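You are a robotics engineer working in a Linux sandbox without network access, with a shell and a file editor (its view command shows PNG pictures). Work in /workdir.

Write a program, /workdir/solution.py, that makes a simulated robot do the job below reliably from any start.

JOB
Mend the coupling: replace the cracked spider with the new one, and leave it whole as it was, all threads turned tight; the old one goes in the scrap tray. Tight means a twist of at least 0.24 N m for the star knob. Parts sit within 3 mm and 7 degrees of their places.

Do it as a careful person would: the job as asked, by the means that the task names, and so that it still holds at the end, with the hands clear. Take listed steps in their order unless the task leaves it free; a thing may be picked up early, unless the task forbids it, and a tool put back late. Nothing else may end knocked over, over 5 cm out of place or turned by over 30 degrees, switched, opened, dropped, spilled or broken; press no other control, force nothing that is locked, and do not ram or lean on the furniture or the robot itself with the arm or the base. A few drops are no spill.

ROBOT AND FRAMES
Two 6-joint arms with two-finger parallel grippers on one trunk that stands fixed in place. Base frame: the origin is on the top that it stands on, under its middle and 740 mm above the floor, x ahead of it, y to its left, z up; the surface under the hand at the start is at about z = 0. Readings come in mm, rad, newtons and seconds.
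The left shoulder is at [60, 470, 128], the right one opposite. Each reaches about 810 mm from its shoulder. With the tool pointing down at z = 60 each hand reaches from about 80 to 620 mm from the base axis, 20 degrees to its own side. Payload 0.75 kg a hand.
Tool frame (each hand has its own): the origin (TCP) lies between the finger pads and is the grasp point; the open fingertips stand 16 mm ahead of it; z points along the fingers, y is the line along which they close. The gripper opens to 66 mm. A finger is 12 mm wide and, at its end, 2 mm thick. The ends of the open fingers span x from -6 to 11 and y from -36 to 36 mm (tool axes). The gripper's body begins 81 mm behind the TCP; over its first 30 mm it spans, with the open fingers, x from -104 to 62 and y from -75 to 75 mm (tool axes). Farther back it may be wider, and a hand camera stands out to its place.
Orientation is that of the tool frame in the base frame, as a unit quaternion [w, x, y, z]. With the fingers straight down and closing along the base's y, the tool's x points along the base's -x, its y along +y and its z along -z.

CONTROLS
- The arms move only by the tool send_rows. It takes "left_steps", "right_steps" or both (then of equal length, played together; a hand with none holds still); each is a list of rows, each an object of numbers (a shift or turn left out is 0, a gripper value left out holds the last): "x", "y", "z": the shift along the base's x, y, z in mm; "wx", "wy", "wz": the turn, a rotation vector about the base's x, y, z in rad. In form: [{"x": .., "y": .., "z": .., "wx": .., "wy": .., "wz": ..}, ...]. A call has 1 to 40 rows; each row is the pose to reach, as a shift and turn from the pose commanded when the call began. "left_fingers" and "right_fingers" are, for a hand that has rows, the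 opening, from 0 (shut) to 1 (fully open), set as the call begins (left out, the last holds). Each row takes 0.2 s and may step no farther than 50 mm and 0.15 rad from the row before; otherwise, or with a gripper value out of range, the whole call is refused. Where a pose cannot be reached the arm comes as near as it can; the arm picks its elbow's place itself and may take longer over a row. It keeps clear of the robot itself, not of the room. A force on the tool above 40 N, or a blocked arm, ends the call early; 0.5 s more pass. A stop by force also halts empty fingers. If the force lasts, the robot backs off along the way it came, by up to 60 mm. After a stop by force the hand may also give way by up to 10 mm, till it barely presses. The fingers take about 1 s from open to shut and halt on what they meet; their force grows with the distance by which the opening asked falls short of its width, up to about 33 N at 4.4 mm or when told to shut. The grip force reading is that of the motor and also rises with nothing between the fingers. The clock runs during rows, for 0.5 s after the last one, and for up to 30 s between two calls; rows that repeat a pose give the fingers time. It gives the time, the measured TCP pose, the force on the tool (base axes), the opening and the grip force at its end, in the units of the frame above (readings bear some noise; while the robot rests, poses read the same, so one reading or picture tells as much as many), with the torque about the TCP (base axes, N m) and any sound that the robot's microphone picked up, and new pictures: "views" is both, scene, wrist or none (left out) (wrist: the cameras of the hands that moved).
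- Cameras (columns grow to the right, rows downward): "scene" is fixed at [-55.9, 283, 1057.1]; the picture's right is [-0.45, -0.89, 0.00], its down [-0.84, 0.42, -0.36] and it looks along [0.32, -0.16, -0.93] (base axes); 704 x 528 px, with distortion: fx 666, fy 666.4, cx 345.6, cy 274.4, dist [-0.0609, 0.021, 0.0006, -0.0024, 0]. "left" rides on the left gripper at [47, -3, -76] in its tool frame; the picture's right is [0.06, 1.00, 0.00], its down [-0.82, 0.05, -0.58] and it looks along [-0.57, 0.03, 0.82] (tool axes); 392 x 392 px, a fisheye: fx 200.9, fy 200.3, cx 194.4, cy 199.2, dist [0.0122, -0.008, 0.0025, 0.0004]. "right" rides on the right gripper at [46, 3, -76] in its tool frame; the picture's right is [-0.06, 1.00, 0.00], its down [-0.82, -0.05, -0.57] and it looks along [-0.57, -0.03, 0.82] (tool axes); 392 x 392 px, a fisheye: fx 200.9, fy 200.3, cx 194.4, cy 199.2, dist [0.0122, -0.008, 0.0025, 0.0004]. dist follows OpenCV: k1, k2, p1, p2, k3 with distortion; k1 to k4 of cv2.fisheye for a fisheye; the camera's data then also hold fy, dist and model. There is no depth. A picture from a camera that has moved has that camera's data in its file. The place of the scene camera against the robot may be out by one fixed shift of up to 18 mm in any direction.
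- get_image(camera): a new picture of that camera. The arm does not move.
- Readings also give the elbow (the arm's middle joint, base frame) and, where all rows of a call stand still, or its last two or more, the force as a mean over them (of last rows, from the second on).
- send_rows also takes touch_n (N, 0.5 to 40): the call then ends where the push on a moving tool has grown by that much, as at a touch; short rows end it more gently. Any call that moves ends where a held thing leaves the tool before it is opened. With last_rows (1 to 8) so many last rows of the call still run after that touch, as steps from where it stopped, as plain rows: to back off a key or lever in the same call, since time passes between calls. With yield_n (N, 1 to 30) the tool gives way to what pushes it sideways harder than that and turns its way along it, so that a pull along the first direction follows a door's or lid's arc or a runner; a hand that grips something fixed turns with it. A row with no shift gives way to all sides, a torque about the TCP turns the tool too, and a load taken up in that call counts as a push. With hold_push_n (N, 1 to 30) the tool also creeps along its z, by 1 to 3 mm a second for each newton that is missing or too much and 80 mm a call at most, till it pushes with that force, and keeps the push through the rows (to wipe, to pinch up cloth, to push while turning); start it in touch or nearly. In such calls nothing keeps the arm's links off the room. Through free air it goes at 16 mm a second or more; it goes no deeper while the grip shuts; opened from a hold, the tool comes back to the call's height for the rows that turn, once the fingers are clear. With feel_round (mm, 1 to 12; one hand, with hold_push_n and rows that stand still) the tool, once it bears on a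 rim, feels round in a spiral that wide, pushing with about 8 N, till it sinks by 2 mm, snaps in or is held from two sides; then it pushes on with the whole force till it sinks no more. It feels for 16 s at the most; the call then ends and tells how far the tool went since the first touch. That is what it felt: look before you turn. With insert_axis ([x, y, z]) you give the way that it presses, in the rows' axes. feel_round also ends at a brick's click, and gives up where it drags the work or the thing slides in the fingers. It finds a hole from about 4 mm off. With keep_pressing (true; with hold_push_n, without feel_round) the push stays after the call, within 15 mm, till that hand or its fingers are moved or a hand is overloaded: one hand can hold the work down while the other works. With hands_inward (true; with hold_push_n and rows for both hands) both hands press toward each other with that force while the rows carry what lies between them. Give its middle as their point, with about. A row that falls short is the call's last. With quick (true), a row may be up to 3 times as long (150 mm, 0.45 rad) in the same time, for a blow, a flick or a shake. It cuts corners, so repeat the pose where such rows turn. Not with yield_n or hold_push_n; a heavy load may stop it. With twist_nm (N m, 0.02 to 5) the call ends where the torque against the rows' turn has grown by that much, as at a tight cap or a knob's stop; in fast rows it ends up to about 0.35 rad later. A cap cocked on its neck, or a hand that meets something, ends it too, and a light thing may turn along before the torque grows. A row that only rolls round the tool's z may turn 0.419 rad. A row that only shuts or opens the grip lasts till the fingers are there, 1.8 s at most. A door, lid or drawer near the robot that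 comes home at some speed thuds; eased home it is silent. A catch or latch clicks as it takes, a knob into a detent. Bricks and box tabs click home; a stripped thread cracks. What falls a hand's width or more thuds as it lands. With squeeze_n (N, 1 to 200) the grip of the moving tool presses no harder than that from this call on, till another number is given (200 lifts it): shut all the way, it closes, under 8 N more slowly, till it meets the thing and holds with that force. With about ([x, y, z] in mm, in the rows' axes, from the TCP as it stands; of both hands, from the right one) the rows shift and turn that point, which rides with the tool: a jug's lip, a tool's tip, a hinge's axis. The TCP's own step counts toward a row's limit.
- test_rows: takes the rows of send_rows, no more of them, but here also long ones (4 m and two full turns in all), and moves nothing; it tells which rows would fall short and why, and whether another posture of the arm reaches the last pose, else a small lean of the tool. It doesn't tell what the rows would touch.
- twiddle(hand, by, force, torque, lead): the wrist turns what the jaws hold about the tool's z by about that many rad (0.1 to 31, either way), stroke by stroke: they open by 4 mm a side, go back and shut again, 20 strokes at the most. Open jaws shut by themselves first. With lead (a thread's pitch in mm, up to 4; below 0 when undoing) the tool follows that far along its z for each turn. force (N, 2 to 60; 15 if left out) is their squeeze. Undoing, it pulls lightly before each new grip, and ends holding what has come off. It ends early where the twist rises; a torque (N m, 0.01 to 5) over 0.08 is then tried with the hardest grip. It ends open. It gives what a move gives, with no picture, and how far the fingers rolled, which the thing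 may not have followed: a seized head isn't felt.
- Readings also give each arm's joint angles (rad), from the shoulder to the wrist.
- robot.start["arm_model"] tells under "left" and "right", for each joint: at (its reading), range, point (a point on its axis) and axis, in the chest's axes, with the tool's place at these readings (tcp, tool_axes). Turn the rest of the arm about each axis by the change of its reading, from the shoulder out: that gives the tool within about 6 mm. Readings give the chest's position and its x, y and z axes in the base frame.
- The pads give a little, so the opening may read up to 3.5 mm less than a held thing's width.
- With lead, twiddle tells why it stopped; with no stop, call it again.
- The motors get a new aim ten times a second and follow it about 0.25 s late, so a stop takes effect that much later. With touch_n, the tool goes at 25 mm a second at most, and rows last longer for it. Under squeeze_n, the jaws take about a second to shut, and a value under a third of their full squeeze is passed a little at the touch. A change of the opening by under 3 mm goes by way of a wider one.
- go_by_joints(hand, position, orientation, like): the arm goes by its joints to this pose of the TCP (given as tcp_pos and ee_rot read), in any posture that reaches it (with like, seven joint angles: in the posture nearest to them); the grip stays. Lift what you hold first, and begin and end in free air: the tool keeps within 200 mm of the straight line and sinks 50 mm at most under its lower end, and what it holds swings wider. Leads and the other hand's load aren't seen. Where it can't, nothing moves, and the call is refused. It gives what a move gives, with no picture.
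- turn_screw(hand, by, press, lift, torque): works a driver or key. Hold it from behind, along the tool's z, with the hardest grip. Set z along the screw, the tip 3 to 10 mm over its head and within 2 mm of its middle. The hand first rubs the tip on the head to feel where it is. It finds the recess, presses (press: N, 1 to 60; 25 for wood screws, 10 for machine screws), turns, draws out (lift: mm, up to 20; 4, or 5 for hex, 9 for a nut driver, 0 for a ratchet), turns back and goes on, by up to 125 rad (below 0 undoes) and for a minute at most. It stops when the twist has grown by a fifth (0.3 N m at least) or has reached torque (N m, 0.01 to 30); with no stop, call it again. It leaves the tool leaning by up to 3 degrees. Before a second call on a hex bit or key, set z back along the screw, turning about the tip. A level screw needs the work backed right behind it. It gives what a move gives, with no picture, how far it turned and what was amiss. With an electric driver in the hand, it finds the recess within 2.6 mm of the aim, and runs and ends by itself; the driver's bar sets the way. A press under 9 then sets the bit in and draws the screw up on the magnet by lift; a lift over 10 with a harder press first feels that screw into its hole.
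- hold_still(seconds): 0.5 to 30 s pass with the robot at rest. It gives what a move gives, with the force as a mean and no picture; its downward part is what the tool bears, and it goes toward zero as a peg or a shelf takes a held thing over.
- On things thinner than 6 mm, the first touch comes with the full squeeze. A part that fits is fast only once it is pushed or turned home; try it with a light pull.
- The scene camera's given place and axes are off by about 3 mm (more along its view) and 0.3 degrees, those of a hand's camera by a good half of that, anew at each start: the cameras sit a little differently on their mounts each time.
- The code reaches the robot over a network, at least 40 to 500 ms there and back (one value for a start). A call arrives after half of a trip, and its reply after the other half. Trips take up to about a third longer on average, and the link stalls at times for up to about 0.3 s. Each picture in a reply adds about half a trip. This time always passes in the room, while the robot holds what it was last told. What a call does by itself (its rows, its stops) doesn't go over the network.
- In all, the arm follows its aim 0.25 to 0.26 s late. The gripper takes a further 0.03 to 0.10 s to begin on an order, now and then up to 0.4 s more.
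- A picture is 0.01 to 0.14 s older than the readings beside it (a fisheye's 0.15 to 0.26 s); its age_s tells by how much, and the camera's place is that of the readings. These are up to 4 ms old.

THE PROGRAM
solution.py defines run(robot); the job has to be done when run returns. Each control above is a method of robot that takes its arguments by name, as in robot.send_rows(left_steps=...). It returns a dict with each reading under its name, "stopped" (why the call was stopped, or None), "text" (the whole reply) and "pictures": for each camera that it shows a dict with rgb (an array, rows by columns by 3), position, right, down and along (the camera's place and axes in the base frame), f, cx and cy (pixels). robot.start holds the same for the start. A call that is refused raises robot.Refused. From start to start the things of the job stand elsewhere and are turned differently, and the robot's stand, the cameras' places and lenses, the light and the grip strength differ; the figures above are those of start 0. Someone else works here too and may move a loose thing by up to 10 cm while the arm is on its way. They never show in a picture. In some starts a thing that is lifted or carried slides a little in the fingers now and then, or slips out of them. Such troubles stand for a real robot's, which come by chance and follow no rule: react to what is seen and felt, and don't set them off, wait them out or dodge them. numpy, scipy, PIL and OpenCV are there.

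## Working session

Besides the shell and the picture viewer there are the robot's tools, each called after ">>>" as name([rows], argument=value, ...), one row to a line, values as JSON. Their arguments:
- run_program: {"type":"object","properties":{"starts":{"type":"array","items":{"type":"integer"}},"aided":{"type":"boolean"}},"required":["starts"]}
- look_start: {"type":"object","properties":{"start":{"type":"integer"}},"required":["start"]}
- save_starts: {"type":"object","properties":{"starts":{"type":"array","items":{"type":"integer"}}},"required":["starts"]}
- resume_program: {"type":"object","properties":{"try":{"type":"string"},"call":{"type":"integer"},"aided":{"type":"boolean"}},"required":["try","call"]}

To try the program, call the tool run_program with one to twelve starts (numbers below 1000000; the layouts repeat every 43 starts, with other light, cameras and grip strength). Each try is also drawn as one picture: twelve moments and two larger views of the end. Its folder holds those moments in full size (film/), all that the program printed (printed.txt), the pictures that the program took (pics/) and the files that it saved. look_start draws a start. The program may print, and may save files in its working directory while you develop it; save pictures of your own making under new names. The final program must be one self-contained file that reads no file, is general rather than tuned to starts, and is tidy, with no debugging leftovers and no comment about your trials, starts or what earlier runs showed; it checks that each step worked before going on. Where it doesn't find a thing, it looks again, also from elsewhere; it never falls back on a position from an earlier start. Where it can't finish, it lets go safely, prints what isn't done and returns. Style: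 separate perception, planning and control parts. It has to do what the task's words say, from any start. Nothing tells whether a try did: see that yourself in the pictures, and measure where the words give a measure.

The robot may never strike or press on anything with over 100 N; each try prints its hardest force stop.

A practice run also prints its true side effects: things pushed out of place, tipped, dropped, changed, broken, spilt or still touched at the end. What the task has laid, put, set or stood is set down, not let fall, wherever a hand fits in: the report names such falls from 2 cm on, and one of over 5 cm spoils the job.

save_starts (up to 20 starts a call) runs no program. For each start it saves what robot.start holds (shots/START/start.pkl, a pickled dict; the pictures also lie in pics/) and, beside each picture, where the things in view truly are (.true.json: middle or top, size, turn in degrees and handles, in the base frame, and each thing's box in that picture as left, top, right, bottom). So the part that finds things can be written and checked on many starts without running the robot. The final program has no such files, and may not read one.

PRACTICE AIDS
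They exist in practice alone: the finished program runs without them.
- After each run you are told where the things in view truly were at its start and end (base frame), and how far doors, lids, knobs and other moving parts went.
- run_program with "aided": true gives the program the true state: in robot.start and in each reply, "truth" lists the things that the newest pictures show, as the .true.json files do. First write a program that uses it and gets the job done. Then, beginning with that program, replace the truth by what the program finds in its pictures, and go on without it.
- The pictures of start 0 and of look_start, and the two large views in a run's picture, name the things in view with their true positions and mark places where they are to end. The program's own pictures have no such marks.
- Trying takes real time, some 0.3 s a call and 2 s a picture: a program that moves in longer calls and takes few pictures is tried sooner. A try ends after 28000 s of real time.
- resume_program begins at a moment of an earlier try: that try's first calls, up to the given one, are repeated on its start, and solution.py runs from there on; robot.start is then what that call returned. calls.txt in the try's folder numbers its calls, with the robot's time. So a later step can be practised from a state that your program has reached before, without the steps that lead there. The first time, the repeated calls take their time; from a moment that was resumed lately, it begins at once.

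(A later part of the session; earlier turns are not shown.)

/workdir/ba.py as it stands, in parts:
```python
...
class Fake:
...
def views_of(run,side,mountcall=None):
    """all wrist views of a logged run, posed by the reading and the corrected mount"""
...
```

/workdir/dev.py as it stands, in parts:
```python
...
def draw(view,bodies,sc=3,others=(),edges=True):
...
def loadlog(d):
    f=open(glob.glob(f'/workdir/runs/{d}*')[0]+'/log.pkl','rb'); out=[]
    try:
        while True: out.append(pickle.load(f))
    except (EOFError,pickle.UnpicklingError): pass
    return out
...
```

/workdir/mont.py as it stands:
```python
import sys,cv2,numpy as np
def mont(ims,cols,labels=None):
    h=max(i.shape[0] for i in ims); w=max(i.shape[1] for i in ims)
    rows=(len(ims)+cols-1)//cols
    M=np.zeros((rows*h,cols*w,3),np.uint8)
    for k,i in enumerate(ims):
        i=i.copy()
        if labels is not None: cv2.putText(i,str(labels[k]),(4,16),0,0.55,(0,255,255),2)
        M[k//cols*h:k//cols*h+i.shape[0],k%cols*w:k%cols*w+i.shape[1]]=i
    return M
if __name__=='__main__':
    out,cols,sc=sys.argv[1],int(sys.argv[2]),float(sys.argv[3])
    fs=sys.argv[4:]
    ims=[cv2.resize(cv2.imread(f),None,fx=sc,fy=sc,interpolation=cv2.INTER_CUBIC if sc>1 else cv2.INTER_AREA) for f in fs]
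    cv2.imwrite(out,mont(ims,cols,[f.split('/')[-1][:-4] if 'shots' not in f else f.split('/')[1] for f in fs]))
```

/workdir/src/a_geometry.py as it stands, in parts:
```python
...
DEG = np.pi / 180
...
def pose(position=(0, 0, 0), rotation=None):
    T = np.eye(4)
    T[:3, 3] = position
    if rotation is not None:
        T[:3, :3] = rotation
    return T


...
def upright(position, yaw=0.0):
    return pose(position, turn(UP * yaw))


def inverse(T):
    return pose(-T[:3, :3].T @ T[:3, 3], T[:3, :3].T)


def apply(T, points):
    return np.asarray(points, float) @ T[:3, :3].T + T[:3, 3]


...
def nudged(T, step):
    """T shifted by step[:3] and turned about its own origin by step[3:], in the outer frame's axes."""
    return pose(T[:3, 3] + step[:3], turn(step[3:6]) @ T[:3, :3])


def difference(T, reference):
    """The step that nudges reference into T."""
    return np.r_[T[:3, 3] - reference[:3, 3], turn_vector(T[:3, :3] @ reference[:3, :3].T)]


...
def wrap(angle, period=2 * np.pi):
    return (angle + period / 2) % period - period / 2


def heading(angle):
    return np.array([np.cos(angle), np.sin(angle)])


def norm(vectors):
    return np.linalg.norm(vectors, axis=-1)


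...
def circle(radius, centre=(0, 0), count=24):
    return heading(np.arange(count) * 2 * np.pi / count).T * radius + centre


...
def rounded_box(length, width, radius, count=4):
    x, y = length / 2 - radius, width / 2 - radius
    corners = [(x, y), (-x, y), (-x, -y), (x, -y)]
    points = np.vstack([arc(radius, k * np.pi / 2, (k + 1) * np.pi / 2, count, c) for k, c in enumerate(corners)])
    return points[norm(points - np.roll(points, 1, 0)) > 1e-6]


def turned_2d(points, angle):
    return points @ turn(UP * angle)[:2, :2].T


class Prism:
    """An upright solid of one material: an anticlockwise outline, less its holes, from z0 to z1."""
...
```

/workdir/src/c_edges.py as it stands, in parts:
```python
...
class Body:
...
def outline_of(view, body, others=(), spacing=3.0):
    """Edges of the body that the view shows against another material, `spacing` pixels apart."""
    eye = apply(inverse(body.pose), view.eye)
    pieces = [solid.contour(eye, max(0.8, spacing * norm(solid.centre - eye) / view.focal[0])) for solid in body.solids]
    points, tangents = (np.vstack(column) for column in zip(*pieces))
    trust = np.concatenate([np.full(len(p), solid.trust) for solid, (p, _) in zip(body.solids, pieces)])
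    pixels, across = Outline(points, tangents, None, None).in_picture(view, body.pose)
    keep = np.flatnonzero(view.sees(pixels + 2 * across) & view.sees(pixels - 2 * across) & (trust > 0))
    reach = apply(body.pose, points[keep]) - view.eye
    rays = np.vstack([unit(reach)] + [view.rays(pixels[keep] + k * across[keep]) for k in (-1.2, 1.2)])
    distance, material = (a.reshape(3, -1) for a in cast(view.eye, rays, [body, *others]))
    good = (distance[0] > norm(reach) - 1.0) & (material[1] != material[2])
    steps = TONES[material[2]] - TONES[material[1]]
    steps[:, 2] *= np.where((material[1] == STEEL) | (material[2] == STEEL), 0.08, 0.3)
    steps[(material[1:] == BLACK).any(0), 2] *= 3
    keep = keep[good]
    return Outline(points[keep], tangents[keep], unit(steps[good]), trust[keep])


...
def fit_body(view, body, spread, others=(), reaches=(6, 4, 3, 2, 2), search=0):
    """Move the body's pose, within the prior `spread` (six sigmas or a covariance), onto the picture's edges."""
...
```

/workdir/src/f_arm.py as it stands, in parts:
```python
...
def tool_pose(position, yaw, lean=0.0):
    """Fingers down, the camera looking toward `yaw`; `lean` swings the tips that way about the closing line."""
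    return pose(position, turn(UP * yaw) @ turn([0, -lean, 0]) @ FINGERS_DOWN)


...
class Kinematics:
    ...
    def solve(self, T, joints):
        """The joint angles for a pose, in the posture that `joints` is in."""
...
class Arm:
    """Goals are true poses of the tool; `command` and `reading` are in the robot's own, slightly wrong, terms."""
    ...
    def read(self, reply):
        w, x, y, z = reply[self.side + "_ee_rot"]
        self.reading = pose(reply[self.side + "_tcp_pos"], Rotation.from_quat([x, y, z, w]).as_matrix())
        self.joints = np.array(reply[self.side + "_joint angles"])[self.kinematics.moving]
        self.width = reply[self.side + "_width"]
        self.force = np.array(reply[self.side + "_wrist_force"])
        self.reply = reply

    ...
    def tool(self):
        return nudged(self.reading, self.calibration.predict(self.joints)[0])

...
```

```bash
cd /workdir && head -3 runs/010_start21/trace.txt && cat > t4.py <<'EOF'
exec(open('ba.py').read())
def lagdata(run,side):
    L=loadlog(run); a=Arm(Fake(L[0]),side); K=a.kinematics; cmd=a.command; rows=[]; prevq=a.joints.copy(); prevc=K.solve(cmd,a.joints); clock=0
    for n,k,r in L[1:]:
        dt=r['clock']-clock; clock=r['clock']
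        if n=='go_by_joints' and k['hand']==side:
            w,x,y,z=k['orientation']; cmd=pose(k['position'],Rotation.from_quat([x,y,z,w]).as_matrix()); kind='sync'
        elif n=='send_rows' and side+'_steps' in k:
            st=k[side+'_steps']; cmd=nudged(cmd,np.array([st[-1][c] for c in('x','y','z','wx','wy','wz')])); kind=len(st)
        else: continue
        a.read(r); qc=K.solve(cmd,a.joints); qr=K.solve(a.reading,a.joints)
        rows.append((kind,dt,qc,qr,qc-prevc,a.joints,difference(cmd,a.reading))); prevc=qc
    return K,rows
if __name__=='__main__':
  for run,side in(('010_start21','left'),):
    K,rows=lagdata(run,side)
    for kind,dt,qc,qr,dq,j,d in rows[:30]: print(kind,round(dt,1),'q',qc[[1,2,4]],'dq',np.rint(dq*1000).astype(int),'lag',np.round((qc-qr)*1000,1),d[:3],np.round((qr-j)*1000).astype(int))
EOF
python3 t4.py
```

```text
[3] go_by_joints {'hand': 'left', 'position': [np.float64(250.0), np.float64(380.0), np.float64(300.0)], 'orientation': [np.float64(0.0), np.float64(-4.336768924433459e-19), np.float64(1.0), np.float64(0.0)]} clock: 5.4
[17] go_by_joints {'hand': 'left', 'position': [np.float64(152.787088532018), np.float64(97.05841539202393), np.float64(195.08638101690374)], 'orientation': [np.float64(0.0), np.float64(0.7839056370508151), np.float64(0.6208799821221134), np.float64(0.0)]} clock: 26.8
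[30] go_by_joints {'hand': 'left', 'position': [np.float64(157.31084149177155), np.float64(289.7746404934851), np.float64(202.90171463869697)], 'orientation': [np.float64(0.0), np.float64(0.7965780341023766), np.float64(0.6045357190320461), np.float64(0.0)]} clock: 47.4
9 2.5 q [-0.46  1.77  1.83] dq [-619 -858 1031    0 -172 -613] lag [ 10.7 -15.   27.5   0.3 -21.5  14.8] [-2.5 -1.4 -4.8] [-1  1  0  0  0 -2]
sync 1.0 q [-0.46  1.77  1.83] dq [0 0 0 0 0 0] lag [  4.1 -13.6   2.    2.2  -2.6   2.6] [-2.4 -0.3  2.3] [ 2  1 -1 -2  0  0]
5 1.6 q [-0.37  2.06  1.45] dq [ 429   87  290    0 -377  455] lag [14.9 -8.9  8.  -2.  -6.  19. ] [-3.29 -1.14 -0.2 ] [ 0  2 -1  1  1 -1]
2 1.2 q [-0.38  2.    1.52] dq [  0  -6 -62   0  68   0] lag [ 10.5 -14.7 -16.2  -2.2   5.5  14.5] [-0.79 -2.34  8.4 ] [ 1  0 -1  1  1 -1]
2 1.0 q [-0.37  2.06  1.45] dq [  0   6  62   0 -68   0] lag [ 9.3 -8.3  2.  -1.  -5.1 13.3] [-1.59 -1.34  1.4 ] [ 0 -1  0  0 -1 -2]
7 2.1 q [-0.38  2.    1.52] dq [  0  -6 -62   0  68   0] lag [  5.4 -15.  -10.   -1.   -1.9   9.4] [ 0.01 -1.74  6.6 ] [ 0  2  0  0  1 -1]
7 2.1 q [-0.37  2.06  1.45] dq [  0   6  62   0 -68   0] lag [ 4.3 -7.5  0.7 -0.8 -1.7  8.3] [-0.89 -0.34  1.6 ] [ 1  0  1 -1 -1  0]
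5 1.8 q [-0.37  2.06  1.45] dq [0 0 0 0 0 0] lag [ 4.3 -7.1 -0.6 -0.8 -0.8  8.3] [-0.79 -0.44  1.9 ] [ 1  0  0 -1 -2  0]
11 2.8 q [0.09 1.52 1.53] dq [  375   463  -546    -1    83 -1079] lag [  5.4  -5.4 -11.4   0.5  -2.   -0.2] [-1.29 -2.97  5.49] [ 0  0 -1 -1 -1  0]
2 1.1 q [0.09 1.45 1.6 ] dq [  0   0 -66   0  67   0] lag [  6.2 -11.  -12.2  -0.7  -1.8   0.6] [-1.59 -2.27  7.89] [-1  1  0  1 -1 -1]
2 1.1 q [0.09 1.52 1.53] dq [  0   0  66   0 -67   0] lag [ 3.1 -9.6  4.3 -0.9 -8.1 -1.1] [-0.99 -0.27  2.39] [ 1 -1  1  1 -2  1]
4 1.6 q [-0.28  1.97  1.45] dq [-156 -368  451    0  -82   89] lag [ -0.4 -18.9   8.7   0.3 -10.4   7.7] [-0.55  1.17  2.58] [ 0 -1  1  0  0  0]
2 1.1 q [-0.28  1.91  1.52] dq [  0  -6 -62   0  67   0] lag [ -0.5 -18.2 -13.2   1.7   0.9   5.8] [ 0.35 -1.13  8.88] [ 2  2 -1 -2  1 -1]
2 1.1 q [-0.28  1.97  1.45] dq [  0   6  62   0 -67   0] lag [ -0.8 -11.7   2.7  -0.6  -8.9   0.2] [ 0.45 -0.13  2.38] [-2  1  0  1  0 -1]
5 1.9 q [0.09 1.57 1.48] dq [ 237  365 -395    0   29 -382] lag [  0.5  -1.7 -26.    1.6   7.2  -5.4] [ 0.59 -4.44  8.39] [ 1  1  0  0 -1  0]
sync 0.9 q [0.09 1.57 1.48] dq [0 0 0 0 0 0] lag [  0.9  -1.  -21.6   2.3   8.3  -2.2] [-0.01 -3.34  6.79] [ 0  0  1 -1 -2 -1]
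2 1.1 q [0.08 1.51 1.55] dq [  0  -4 -62   0  66   0] lag [  0.1  -5.9 -19.2   3.3   8.2  -2.9] [-0.21 -2.04  7.99] [ 1  1 -1 -2  0  0]
2 1.0 q [0.09 1.57 1.48] dq [  0   4  62   0 -66   0] lag [ 1.  -2.8 -0.4  1.   0.5 -2. ] [-0.61  0.06  1.19] [ 0  0  0  1 -1 -1]
7 2.1 q [0.08 1.51 1.55] dq [  0  -4 -62   0  66   0] lag [  0.4  -6.3 -15.3   2.3   7.3  -2.5] [-0.31 -1.34  6.99] [ 1 -1  1 -1 -1 -1]
7 2.1 q [0.09 1.57 1.48] dq [  0   4  62   0 -66   0] lag [-0.  -2.6 -5.   3.  -0.3 -0.4] [-0.31 -1.14  2.49] [ 1  0  0 -1  0  0]
5 1.7 q [0.09 1.57 1.48] dq [0 0 0 0 0 0] lag [ 1.5 -2.7 -5.8  0.4 -0.4  1.4] [-0.31 -1.34  2.79] [ 0  0 -1  1  0 -1]
12 3.2 q [0.35 1.17 1.61] dq [-201  266 -398    1  133 1437] lag [  0.   -4.5 -16.3   3.2  -0.5   1.9] [ 0.66 -2.86  6.93] [ 0  0  1  0 -1  1]
2 1.1 q [0.36 1.1  1.68] dq [  0   6 -77   0  70   0] lag [  0.8  -2.3 -26.8   1.1  11.3  -1.3] [ 0.36 -2.16  9.03] [-1  1  1  2 -1  0]
2 1.1 q [0.35 1.17 1.61] dq [  0  -6  77   0 -70   0] lag [  0.1  -9.2 -11.4   2.8   3.8  -2. ] [-0.24 -0.96  7.63] [ 0  0  1  0 -1  0]
9 2.5 q [-0.02  1.68  1.48] dq [ -280  -374   503    -1  -129 -1407] lag [ -7.9 -26.9   5.9   2.   -8.1 -12.8] [0.68 2.83 7.73] [1 0 0 0 1 1]
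2 1.1 q [-0.02  1.62  1.55] dq [  0  -4 -63   0  66   0] lag [ -2.3 -26.4 -14.9   0.5   4.4  -7.1] [ 0.48  0.53 13.73] [ 0  0  0  1 -2  0]
2 1.1 q [-0.02  1.68  1.48] dq [  0   4  63   0 -66   0] lag [  1.2 -23.2   2.1   1.1  -3.7  -3.6] [-1.42  0.63  7.53] [ 0  1  0  1 -1  0]
5 1.7 q [-0.51  2.14  1.52] dq [ 230 -490  458    0   32 -322] lag [ -6.  -19.8   8.1   3.3   7.2 -13.2] [-1.69  4.37  1.7 ] [ 2  0 -1 -2 -1  2]
sync 0.8 q [-0.51  2.14  1.52] dq [0 0 0 0 0 0] lag [ -4.2 -10.   -2.5   1.    6.2  -8.5] [-0.09  1.57  2.8 ] [-2  1  0  1  0 -1]
2 1.1 q [-0.51  2.07  1.58] dq [  0  -1 -66   0  67   0] lag [ -1.   -8.6 -17.3   2.5   3.2  -2.5] [ 0.71 -1.93  6.9 ] [ 0  0  0 -1  0  0]
```

```bash
cd /workdir && cat > t5.py <<'EOF'
__name__='x'
exec(open('t4.py').read())
for run,side in(('010_start3','left'),('010_start5','right')):
    K,rows=lagdata(run,side); print(run,side)
    for kind,dt,qc,qr,dq,j,d in rows[1:27]: print(kind,round(dt,1),'q',qc[[1,2,4]],'dq',np.rint(dq*1000).astype(int),'lag',np.round((qc-qr)*1000).astype(int),np.round(d[:3],1))
EOF
python3 t5.py
```

```text
010_start3 left
sync 1.2 q [-0.46  1.77  1.83] dq [0 0 0 0 0 0] lag [ 5 -5 -2  0 -2  9] [-0.6 -1.   1.5]
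5 2.0 q [-0.37  2.06  1.45] dq [ 429   87  290    0 -377  454] lag [ -5   7  -1   1 -10  -2] [ 2.6 -1.3 -1.2]
2 1.4 q [-0.38  2.    1.52] dq [  0  -6 -62   0  68   0] lag [ -6   1 -20   3   5  -5] [ 2.9 -1.9  5.5]
2 1.4 q [-0.37  2.06  1.45] dq [  0   6  62   0 -68   0] lag [-3  3 -3  3 -3 -1] [ 1.  -1.   0.1]
7 2.4 q [-0.38  2.    1.52] dq [  0  -6 -62   0  68   0] lag [ -1  -4 -13   0   4   0] [ 1.2 -1.1  4.9]
7 2.4 q [-0.37  2.06  1.45] dq [  0   6  62   0 -68   0] lag [-3  1 -4  3  0 -2] [ 0.7 -0.6  0.9]
5 2.0 q [-0.37  2.06  1.45] dq [0 0 0 0 0 0] lag [-1  0 -4  1  0  0] [ 0.8 -0.7  1.2]
11 3.2 q [0.09 1.52 1.53] dq [  375   463  -547    -1    84 -1079] lag [ -3   3 -26   1   8  -8] [ 2.4 -3.6  6.4]
2 1.4 q [0.09 1.45 1.6 ] dq [  0   0 -66   0  67   0] lag [ -3   0 -22   1   8  -5] [ 1.9 -2.2  6.6]
2 1.3 q [0.09 1.52 1.53] dq [  0   0  66   0 -67   0] lag [-3 -1 -9  2  2 -4] [ 1.3 -1.2  3.1]
4 1.8 q [-0.28  1.97  1.45] dq [-156 -368  451    0  -82   89] lag [ -5 -15  -1   1  -3   0] [0.9 0.7 4.3]
2 1.4 q [-0.28  1.91  1.52] dq [  0  -6 -62   0  67   0] lag [ -4 -16 -18   1   6   0] [ 1.4 -0.8  9.7]
2 1.4 q [-0.28  1.97  1.45] dq [  0   6  62   0 -67   0] lag [ -2 -10   0  -1  -8  -2] [ 1.1 -0.5  2.8]
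5 2.2 q [0.09 1.57 1.48] dq [ 237  365 -395    0   29 -382] lag [ -1  -4 -13  -1   0  -9] [ 1.1 -2.5  5.5]
sync 1.2 q [0.09 1.57 1.48] dq [0 0 0 0 0 0] lag [ -2  -3 -14   0   2  -5] [ 1.4 -2.3  5.5]
2 1.4 q [0.08 1.51 1.55] dq [  0  -4 -62   0  66   0] lag [ -2  -7 -18   1   7  -3] [ 1.1 -1.5  8. ]
2 1.4 q [0.09 1.57 1.48] dq [  0   4  62   0 -66   0] lag [ 0 -3 -8  0  1 -1] [ 0.4 -1.2  3.3]
7 2.4 q [0.08 1.51 1.55] dq [  0  -4 -62   0  66   0] lag [ -1  -6 -21   1   9  -1] [ 0.6 -2.   8.5]
7 2.4 q [0.09 1.57 1.48] dq [  0   4  62   0 -66   0] lag [ 1 -5 -1  1 -5  1] [-0.5 -1.   2.3]
5 2.0 q [0.09 1.57 1.48] dq [0 0 0 0 0 0] lag [ 1 -5 -2  1 -4  1] [-0.5 -1.1  2.7]
12 3.4 q [0.35 1.17 1.61] dq [-201  265 -398    1  133 1437] lag [ -2  -1 -23   1   6   4] [ 2.  -2.6  7.1]
2 1.4 q [0.36 1.1  1.68] dq [  0   6 -77   0  70   0] lag [ -3   3 -31   3  16   3] [ 1.7 -2.   7.8]
2 1.4 q [0.35 1.17 1.61] dq [  0  -6  77   0 -70   0] lag [-2 -3 -6  1  0  2] [ 1.1 -0.4  3.3]
9 2.9 q [-0.02  1.68  1.48] dq [ -280  -374   504    -1  -130 -1407] lag [ -4 -18  -7   1   3  -9] [0.8 0.8 8.5]
2 1.3 q [-0.02  1.62  1.55] dq [  0  -4 -63   0  66   0] lag [ -4 -20 -20   2   9  -4] [ 1.3  0.1 13. ]
2 1.5 q [-0.02  1.68  1.48] dq [  0   4  63   0 -66   0] lag [ -3 -16  -3   1  -4  -3] [0.9 0.3 6.4]
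010_start5 right
sync 0.9 q [-0.46  1.77  1.83] dq [0 0 0 0 0 0] lag [-5 -6  0  4 -5 -4] [ 0.1 -0.4  1.3]
5 1.9 q [-0.24  1.91  1.48] dq [ 446  215  139    0 -354   37] lag [16  6 -8 -2 -4  7] [-1.1  5.   0.6]
2 1.1 q [-0.25  1.85  1.54] dq [  0  -4 -63   0  67   0] lag [  7   3 -24  -1   6   6] [1.2 4.3 6.1]
2 1.1 q [-0.24  1.91  1.48] dq [  0   4  63   0 -67   0] lag [ 0  3 -3 -1 -4 -1] [1.3 1.3 0.1]
7 2.2 q [-0.25  1.85  1.54] dq [  0  -4 -63   0  67   0] lag [  1  -3 -16  -1   4  -1] [1.5 1.7 5.4]
7 2.1 q [-0.24  1.91  1.48] dq [  0   4  63   0 -67   0] lag [-2  0 -2  0 -1 -3] [0.7 0.3 0.6]
5 1.8 q [-0.24  1.91  1.48] dq [0 0 0 0 0 0] lag [-1  0 -3 -1 -1 -2] [0.8 0.4 0.9]
8 2.5 q [0.13 1.49 1.52] dq [ 119  377 -424   -1   47 -986] lag [  5  -8 -10  -1  -2   0] [-0.4  2.6  6.3]
2 1.2 q [0.13 1.42 1.59] dq [  0  -1 -65   0  66   0] lag [  5 -10 -11  -1   0   3] [-0.9  2.   7.2]
2 1.1 q [0.13 1.49 1.52] dq [  0   1  65   0 -66   0] lag [ 4 -9  2 -1 -5  2] [-1.3  0.7  3. ]
5 1.8 q [-0.36  2.    1.49] dq [ 173 -489  517    0  -27  -68] lag [  1 -23  10   0  -1   1] [-1.6 -3.4  2.9]
2 1.1 q [-0.36  1.94  1.56] dq [  0  -3 -64   0  67   0] lag [  0 -18 -10   1   5  -2] [-0.3 -0.4  7.5]
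2 1.1 q [-0.36  2.    1.49] dq [  0   3  64   0 -67   0] lag [  0 -16   3   1  -5  -2] [-0.5 -0.9  3. ]
11 3.0 q [-0.32  2.02  1.45] dq [ -18   32   14    1  -46 1411] lag [-1 -6 -1 -1 -4  8] [0.7 0.3 1.6]
sync 0.9 q [-0.32  2.02  1.45] dq [0 0 0 0 0 0] lag [-2 -6  0  0 -5  6] [0.7 0.4 1.7]
2 1.2 q [-0.33  1.96  1.52] dq [  0  -6 -62   0  68   0] lag [ -1 -12 -13   1   1   3] [0.7 1.3 6.9]
2 1.1 q [-0.32  2.02  1.45] dq [  0   6  62   0 -68   0] lag [-2 -6 -1  1 -6 -2] [0.6 0.9 1.9]
7 2.1 q [-0.33  1.96  1.52] dq [  0  -6 -62   0  68   0] lag [ -3 -11 -16   1   4  -3] [1.3 1.5 7.6]
7 2.2 q [-0.32  2.02  1.45] dq [  0   6  62   0 -68   0] lag [-3 -6  4  0 -2 -3] [ 0.2 -1.1  0.5]
5 1.7 q [-0.32  2.02  1.45] dq [0 0 0 0 0 0] lag [-4 -7  4  2 -3 -4] [ 0.3 -1.   0.8]
4 1.6 q [-0.17  1.82  1.5 ] dq [-373  151 -200   -1   49 -781] lag [ -1  -2 -14   1   5  -7] [1.5 1.5 4.8]
2 1.1 q [-0.18  1.75  1.56] dq [  0  -3 -64   0  67   0] lag [  0  -5 -16   1   8  -5] [0.8 1.  6.4]
2 1.2 q [-0.17  1.82  1.5 ] dq [  0   3  64   0 -67   0] lag [ 0 -4  1  1  1 -6] [-0.6 -0.4  1.1]
9 2.5 q [0.66 0.65 1.83] dq [  555   834 -1168     0   335  -496] lag [  1  -9 -28   1  17  -2] [-0.6 -0.3 12.9]
2 1.2 q [0.72 0.47 1.95] dq [   0   57 -175    0  118    0] lag [  1  -9 -19   1   7  -1] [-0.6 -0.4  9.9]
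2 1.1 q [0.66 0.65 1.83] dq [   0  -57  175    0 -118    0] lag [  1 -37 -10   0   1   0] [-0.8 -1.2 22.3]
```

```bash
cd /workdir
ls shots/3 shots/3/pics; python3 mont.py v/m1.png 4 0.55 $(for i in 1 3 5 8 11 14 17 20 23 26 29 32 35 38 41 44; do ls shots/$i/pics/*scene.png; done)
```

```text
shots/3:
pics
start.pkl

shots/3/pics:
000_left.json
000_left.png
000_left.true.json
000_right.json
000_right.png
000_right.true.json
000_scene.json
000_scene.png
000_scene.true.json
```

View /workdir/v/m1.png

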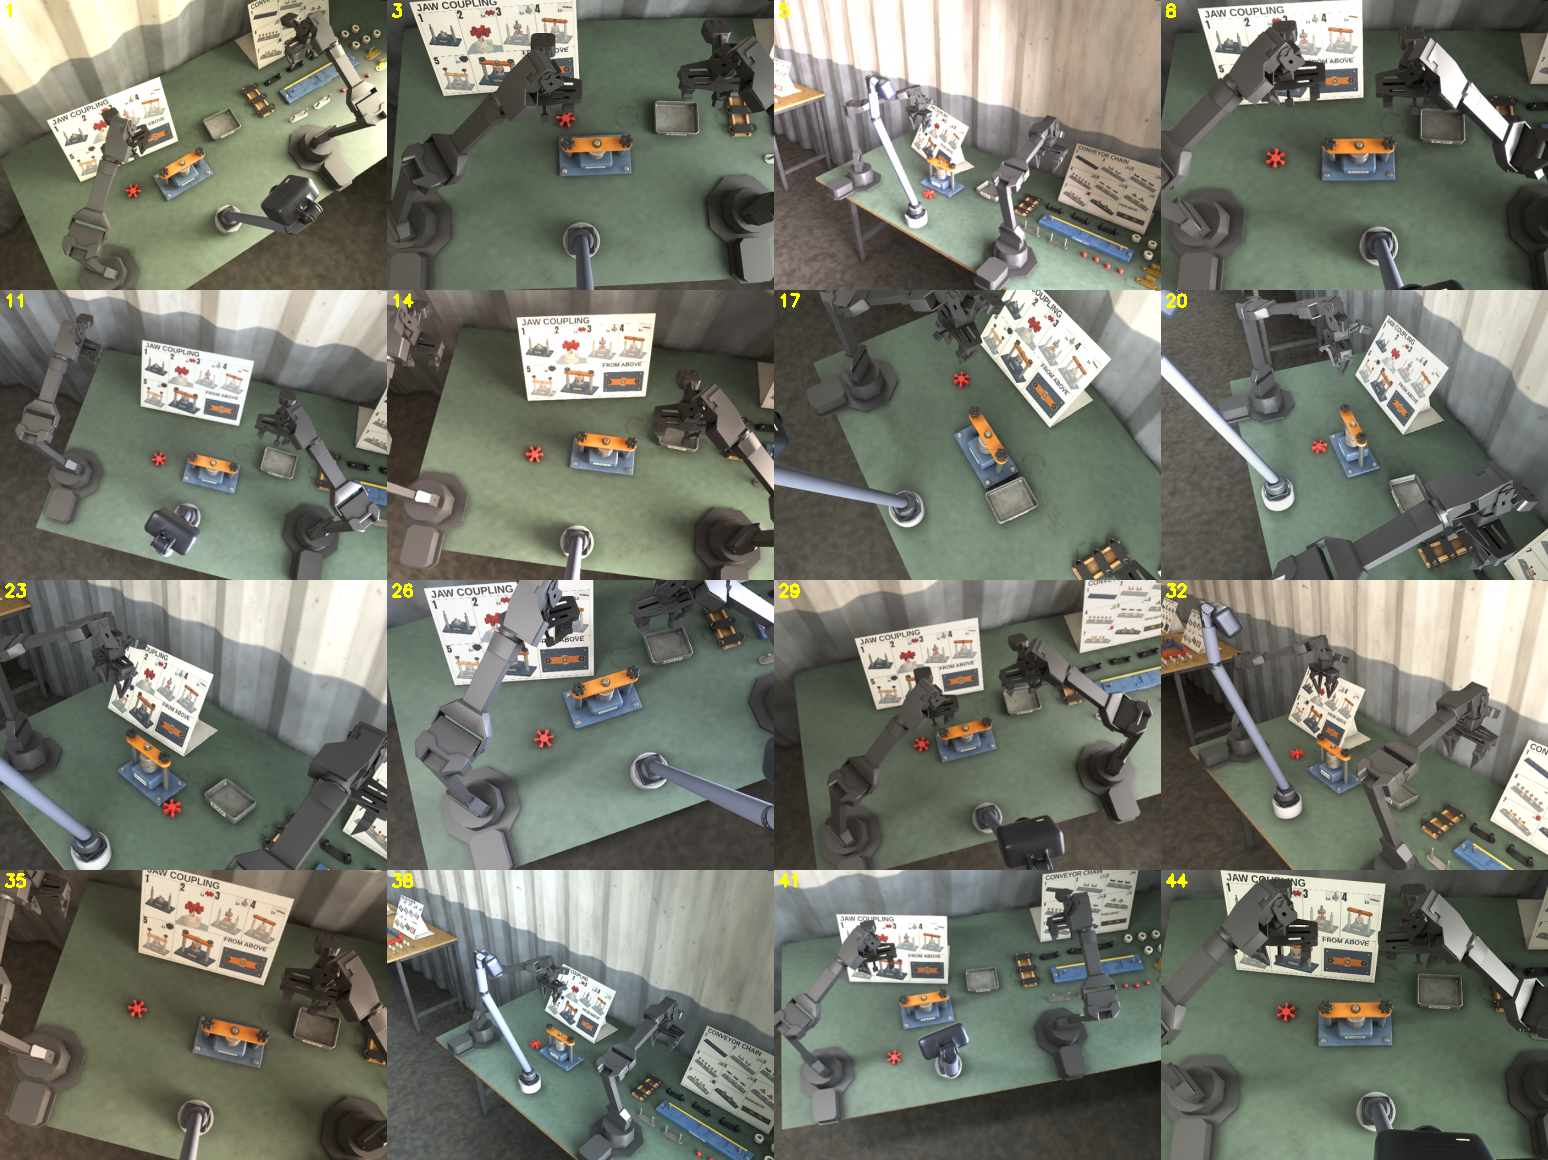

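```bash
cd /workdir && cat > src/b_parts.py <<'EOF'


# ======================================================================================
# The parts. Each has its origin on its axis, at its foot; the fixture's x runs along the bridge.
# ======================================================================================

MAT, BLUE, ORANGE, STEEL, FACE, BLACK, HOLE, RED, BROWN, BRASS = range(10)
COLOURS = [(105, 128, 98), (85, 110, 140), (235, 140, 50), (150, 148, 140), (205, 203, 195), (50, 48, 48), (12, 11, 11),
           (215, 50, 45), (170, 120, 65), (130, 105, 35)]


def star_outline(lobe_at=13.4, lobe_radius=4.65, core=13.9):
    angles = np.arange(72) * 5 * DEG
    off = wrap(angles, 60 * DEG)
    chord = lobe_radius ** 2 - (lobe_at * np.sin(off)) ** 2
    radii = np.maximum(core, np.where(chord > 0, lobe_at * np.cos(off) + np.sqrt(np.abs(chord)), 0))
    return heading(angles).T * radii[:, None]


def spider_outline(core=12.4, root=2.6, tip=4.9):
    leg = np.array([(core * np.cos(30 * DEG), -core / 2), (core - 0.3, -root), (28, -tip), (28, tip), (core - 0.3, root)])
    return np.vstack([turned_2d(leg, (30 + 60 * k) * DEG) for k in range(6)])


def jaws(first):
    jaw = np.array([(13.0, -2.8), (25.0, -7.0), (25.9, 0.0), (25.0, 7.0), (13.0, 2.8)])
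    return [Prism(STEEL, turned_2d(jaw, first + 120 * k * DEG), 0, 14) for k in range(3)]


def face(material, outline, z, holes=(), trust=1.0):
    return Prism(material, outline, z - 0.02, z + 0.02, holes, trust)


POST_X, STUD_TOP, THREAD_START, PITCH = 75.0, 151.0, 145.0, 1.25
POSTS = [np.array([x, 0.0]) for x in (-POST_X, POST_X)]
FIXTURE = ([Prism(BLUE, rounded_box(210.3, 119.6, 1.5, 2), 0.8, 7), Prism(BLUE, rounded_box(88, 74, 6), 7, 55, trust=0),
            Prism(STEEL, circle(25.8, count=36), 55, 75)]
           + [Prism(FACE, circle(6.4, (x, y), 12), 7, 12.5) for x in (-90.8, 90.8) for y in (-45.4, 45.4)]
           + [solid for at in POSTS for solid in (
               Prism(STEEL, circle(9.1, at), 7, 124.9, trust=0), face(FACE, circle(9.1, at), 125),
               Prism(STEEL, circle(3.95, at, 16), 125, STUD_TOP - 0.1, trust=0.5), face(FACE, circle(3.45, at, 16), STUD_TOP))])
LOWER_JAWS = jaws(0)


@dataclass(eq=False)
class Kind:
    """A sort of loose part, and how the hand holds it."""
    solids: list
    colour: int
    symmetry: float       # the least turn that leaves it the same
    seat_height: float    # of its foot in the fixture
    entry: float          # how far above its seat it first meets the fixture
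    grip_height: float    # of the TCP over its foot
    grip_width: float
    grip_yaws: np.ndarray

    @property
    def height(self):
        return max(solid.z1 for solid in self.solids)

    @property
    def radius(self):
        return max(norm(solid.outline).max() for solid in self.solids)


KNOB = Kind([Prism(BLACK, star_outline(), 9.1, 21), Prism(BLACK, circle(7), 0, 9.1), face(HOLE, circle(4.4, count=16), 21.05)],
            BLACK, 60 * DEG, 137, 14, 24, 30.7, np.arange(6) * 60 * DEG)
BRIDGE = Kind([Prism(ORANGE, rounded_box(186.1, 36.2, 18.09, 9), 0, 12, [circle(8.5)] + [circle(4.8, at, 16) for at in POSTS]),
               face(BRASS, circle(12.6), 12.05, [circle(8.5)], trust=0)],
              ORANGE, 180 * DEG, 125, 26, 19, 35.5, np.arange(2) * 180 * DEG)
HUB = Kind([Prism(STEEL, circle(25.8, count=36), 14, 33.1), Prism(STEEL, circle(7.5), 33.1, 73.5)] + jaws(60 * DEG),
           STEEL, 120 * DEG, 77, 14, 37, 50.9, np.arange(12) * 30 * DEG)
OLD_SPIDER, NEW_SPIDER = (Kind([Prism(colour, spider_outline(), 0, 16)], colour, 60 * DEG, 75, 14, 20, 54.5, np.arange(6) * 60 * DEG)
                          for colour in (BROWN, RED))
TRAY = Kind([Prism(STEEL, rounded_box(130, 100, 10), 0, 30, [rounded_box(124, 94, 7)]), Prism(STEEL, rounded_box(124, 94, 7), 0, 4)],
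            STEEL, 180 * DEG, 0, 0, 0, 0, np.zeros(0))
EOF
python3 - <<'EOF'
import re
s=open('/workdir/src/c_edges.py').read()
s=s.replace("""    steps[:, 2] *= np.where((material[1] == STEEL) | (material[2] == STEEL), 0.08, 0.3)
    steps[(material[1:] == BLACK).any(0), 2] *= 3
""","""    steps[:, 2] *= np.where((material[1:] == BLACK).any(0), 0.9, np.where((material[1:] == STEEL).any(0), 0.08, 0.3))
""")
open('/workdir/src/c_edges.py','w').write(s)
EOF
cat > t6.py <<'EOF'
exec(open('ba.py').read())
L,V=views_of('009','right'); P,D=pickle.load(open('poses009b.pkl','rb'))
F=upright([245,-50,0],-90*DEG); ims=[]
FX=[Body(FIXTURE,F)]
for i,K,yaw in ((39,KNOB,0),(46,KNOB,0),(84,KNOB,0),(91,KNOB,0),(110,BRIDGE,0),(118,BRIDGE,0),(154,HUB,0),(162,HUB,0),(168,HUB,0),(203,OLD_SPIDER,30),(206,OLD_SPIDER,30),(212,OLD_SPIDER,30)):
    v=V[i]; tool=v.reading
    G=tool@inverse(tool_pose([0,0,K.grip_height+2],yaw*DEG))
    b=Body(K.solids,G); f=fit_body(v,b,[4,4,5,.1,.1,.1],FX,search=10,reaches=(6,5,4,3,2,2)); b.pose=f.pose
    g=inverse(tool)@f.pose; C=np.linalg.inv(f.information+np.diag(1/np.square([4,4,5,.1,.1,.1])))
    mid=apply(g,[0,0,K.grip_height-11])
    print(i,f.count,round(f.support,2),'foot',g[:3,3],'at tips',mid,'axis deg',g[:2,2]/DEG,'sd',np.sqrt(np.diag(C))[:3],np.sqrt(np.diag(C))[3:]/DEG,v.width)
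    ims.append(draw(v,[b],3,FX)[330:780,360:810])
cv2.imwrite('v/m1.png',mont(ims,4))
EOF
python3 t6.py
```

```text
39 62 0.86 foot [ 0.88 -0.24 16.79] at tips [ 0.41 -0.26  3.8 ] axis deg [-2.03 -0.05] sd [0.42 0.42 0.45] [1.11 1.04 0.71] 29.8
46 68 0.89 foot [ 0.45  0.96 16.42] at tips [ 0.45 -0.01  3.46] axis deg [-0.03 -4.25] sd [0.4  0.4  0.39] [1.03 1.29 0.73] 29.8
84 61 0.86 foot [-0.94 -0.87 29.55] at tips [-1.26 -0.59 16.56] axis deg [-1.4   1.23] sd [0.49 0.41 0.5 ] [1.29 1.59 0.85] 30.6
91 59 0.82 foot [-1.16 -0.3  28.86] at tips [-1.03 -0.47 15.87] axis deg [ 0.56 -0.73] sd [0.51 0.39 0.47] [1.23 1.69 1.03] 30.6
110 212 0.85 foot [ 0.3  -0.02 18.86] at tips [ 0.34 -0.   10.86] axis deg [0.28 0.1 ] sd [0.13 0.15 0.12] [0.1  0.95 0.04] 35.5
118 237 0.93 foot [ 0.6  -0.06 18.87] at tips [ 0.68  0.03 10.87] axis deg [0.54 0.65] sd [0.12 0.13 0.11] [0.1  0.82 0.04] 35.5
154 63 0.62 foot [ 2.65  0.77 37.33] at tips [ 2.56  0.57 11.33] axis deg [-0.19 -0.45] sd [0.2  0.22 0.27] [0.34 0.3  4.24] 50.9
162 74 0.67 foot [ 0.69  0.29 39.32] at tips [ 0.18 -0.11 13.32] axis deg [-1.12 -0.86] sd [0.16 0.17 0.22] [0.32 0.3  2.55] 50.9
168 93 0.66 foot [ 0.08 -0.1  39.88] at tips [ 0.12 -0.03 13.88] axis deg [0.08 0.15] sd [0.16 0.19 0.22] [0.4  0.22 1.38] 50.9
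203 140 0.67 foot [-3.65  0.35 15.41] at tips [-1.52  0.03  6.68] axis deg [13.55 -2.07] sd [0.14 0.17 0.27] [0.6  0.51 0.23] 51.7
206 148 0.7 foot [-4.15  0.34 15.77] at tips [-1.7  -0.17  7.12] axis deg [15.57 -3.19] sd [0.14 0.17 0.3 ] [0.63 0.54 0.28] 51.7
212 162 0.77 foot [-3.57  0.09 15.41] at tips [-1.38 -0.33  6.69] axis deg [13.93 -2.68] sd [0.13 0.14 0.22] [0.55 0.44 0.23] 51.7
```

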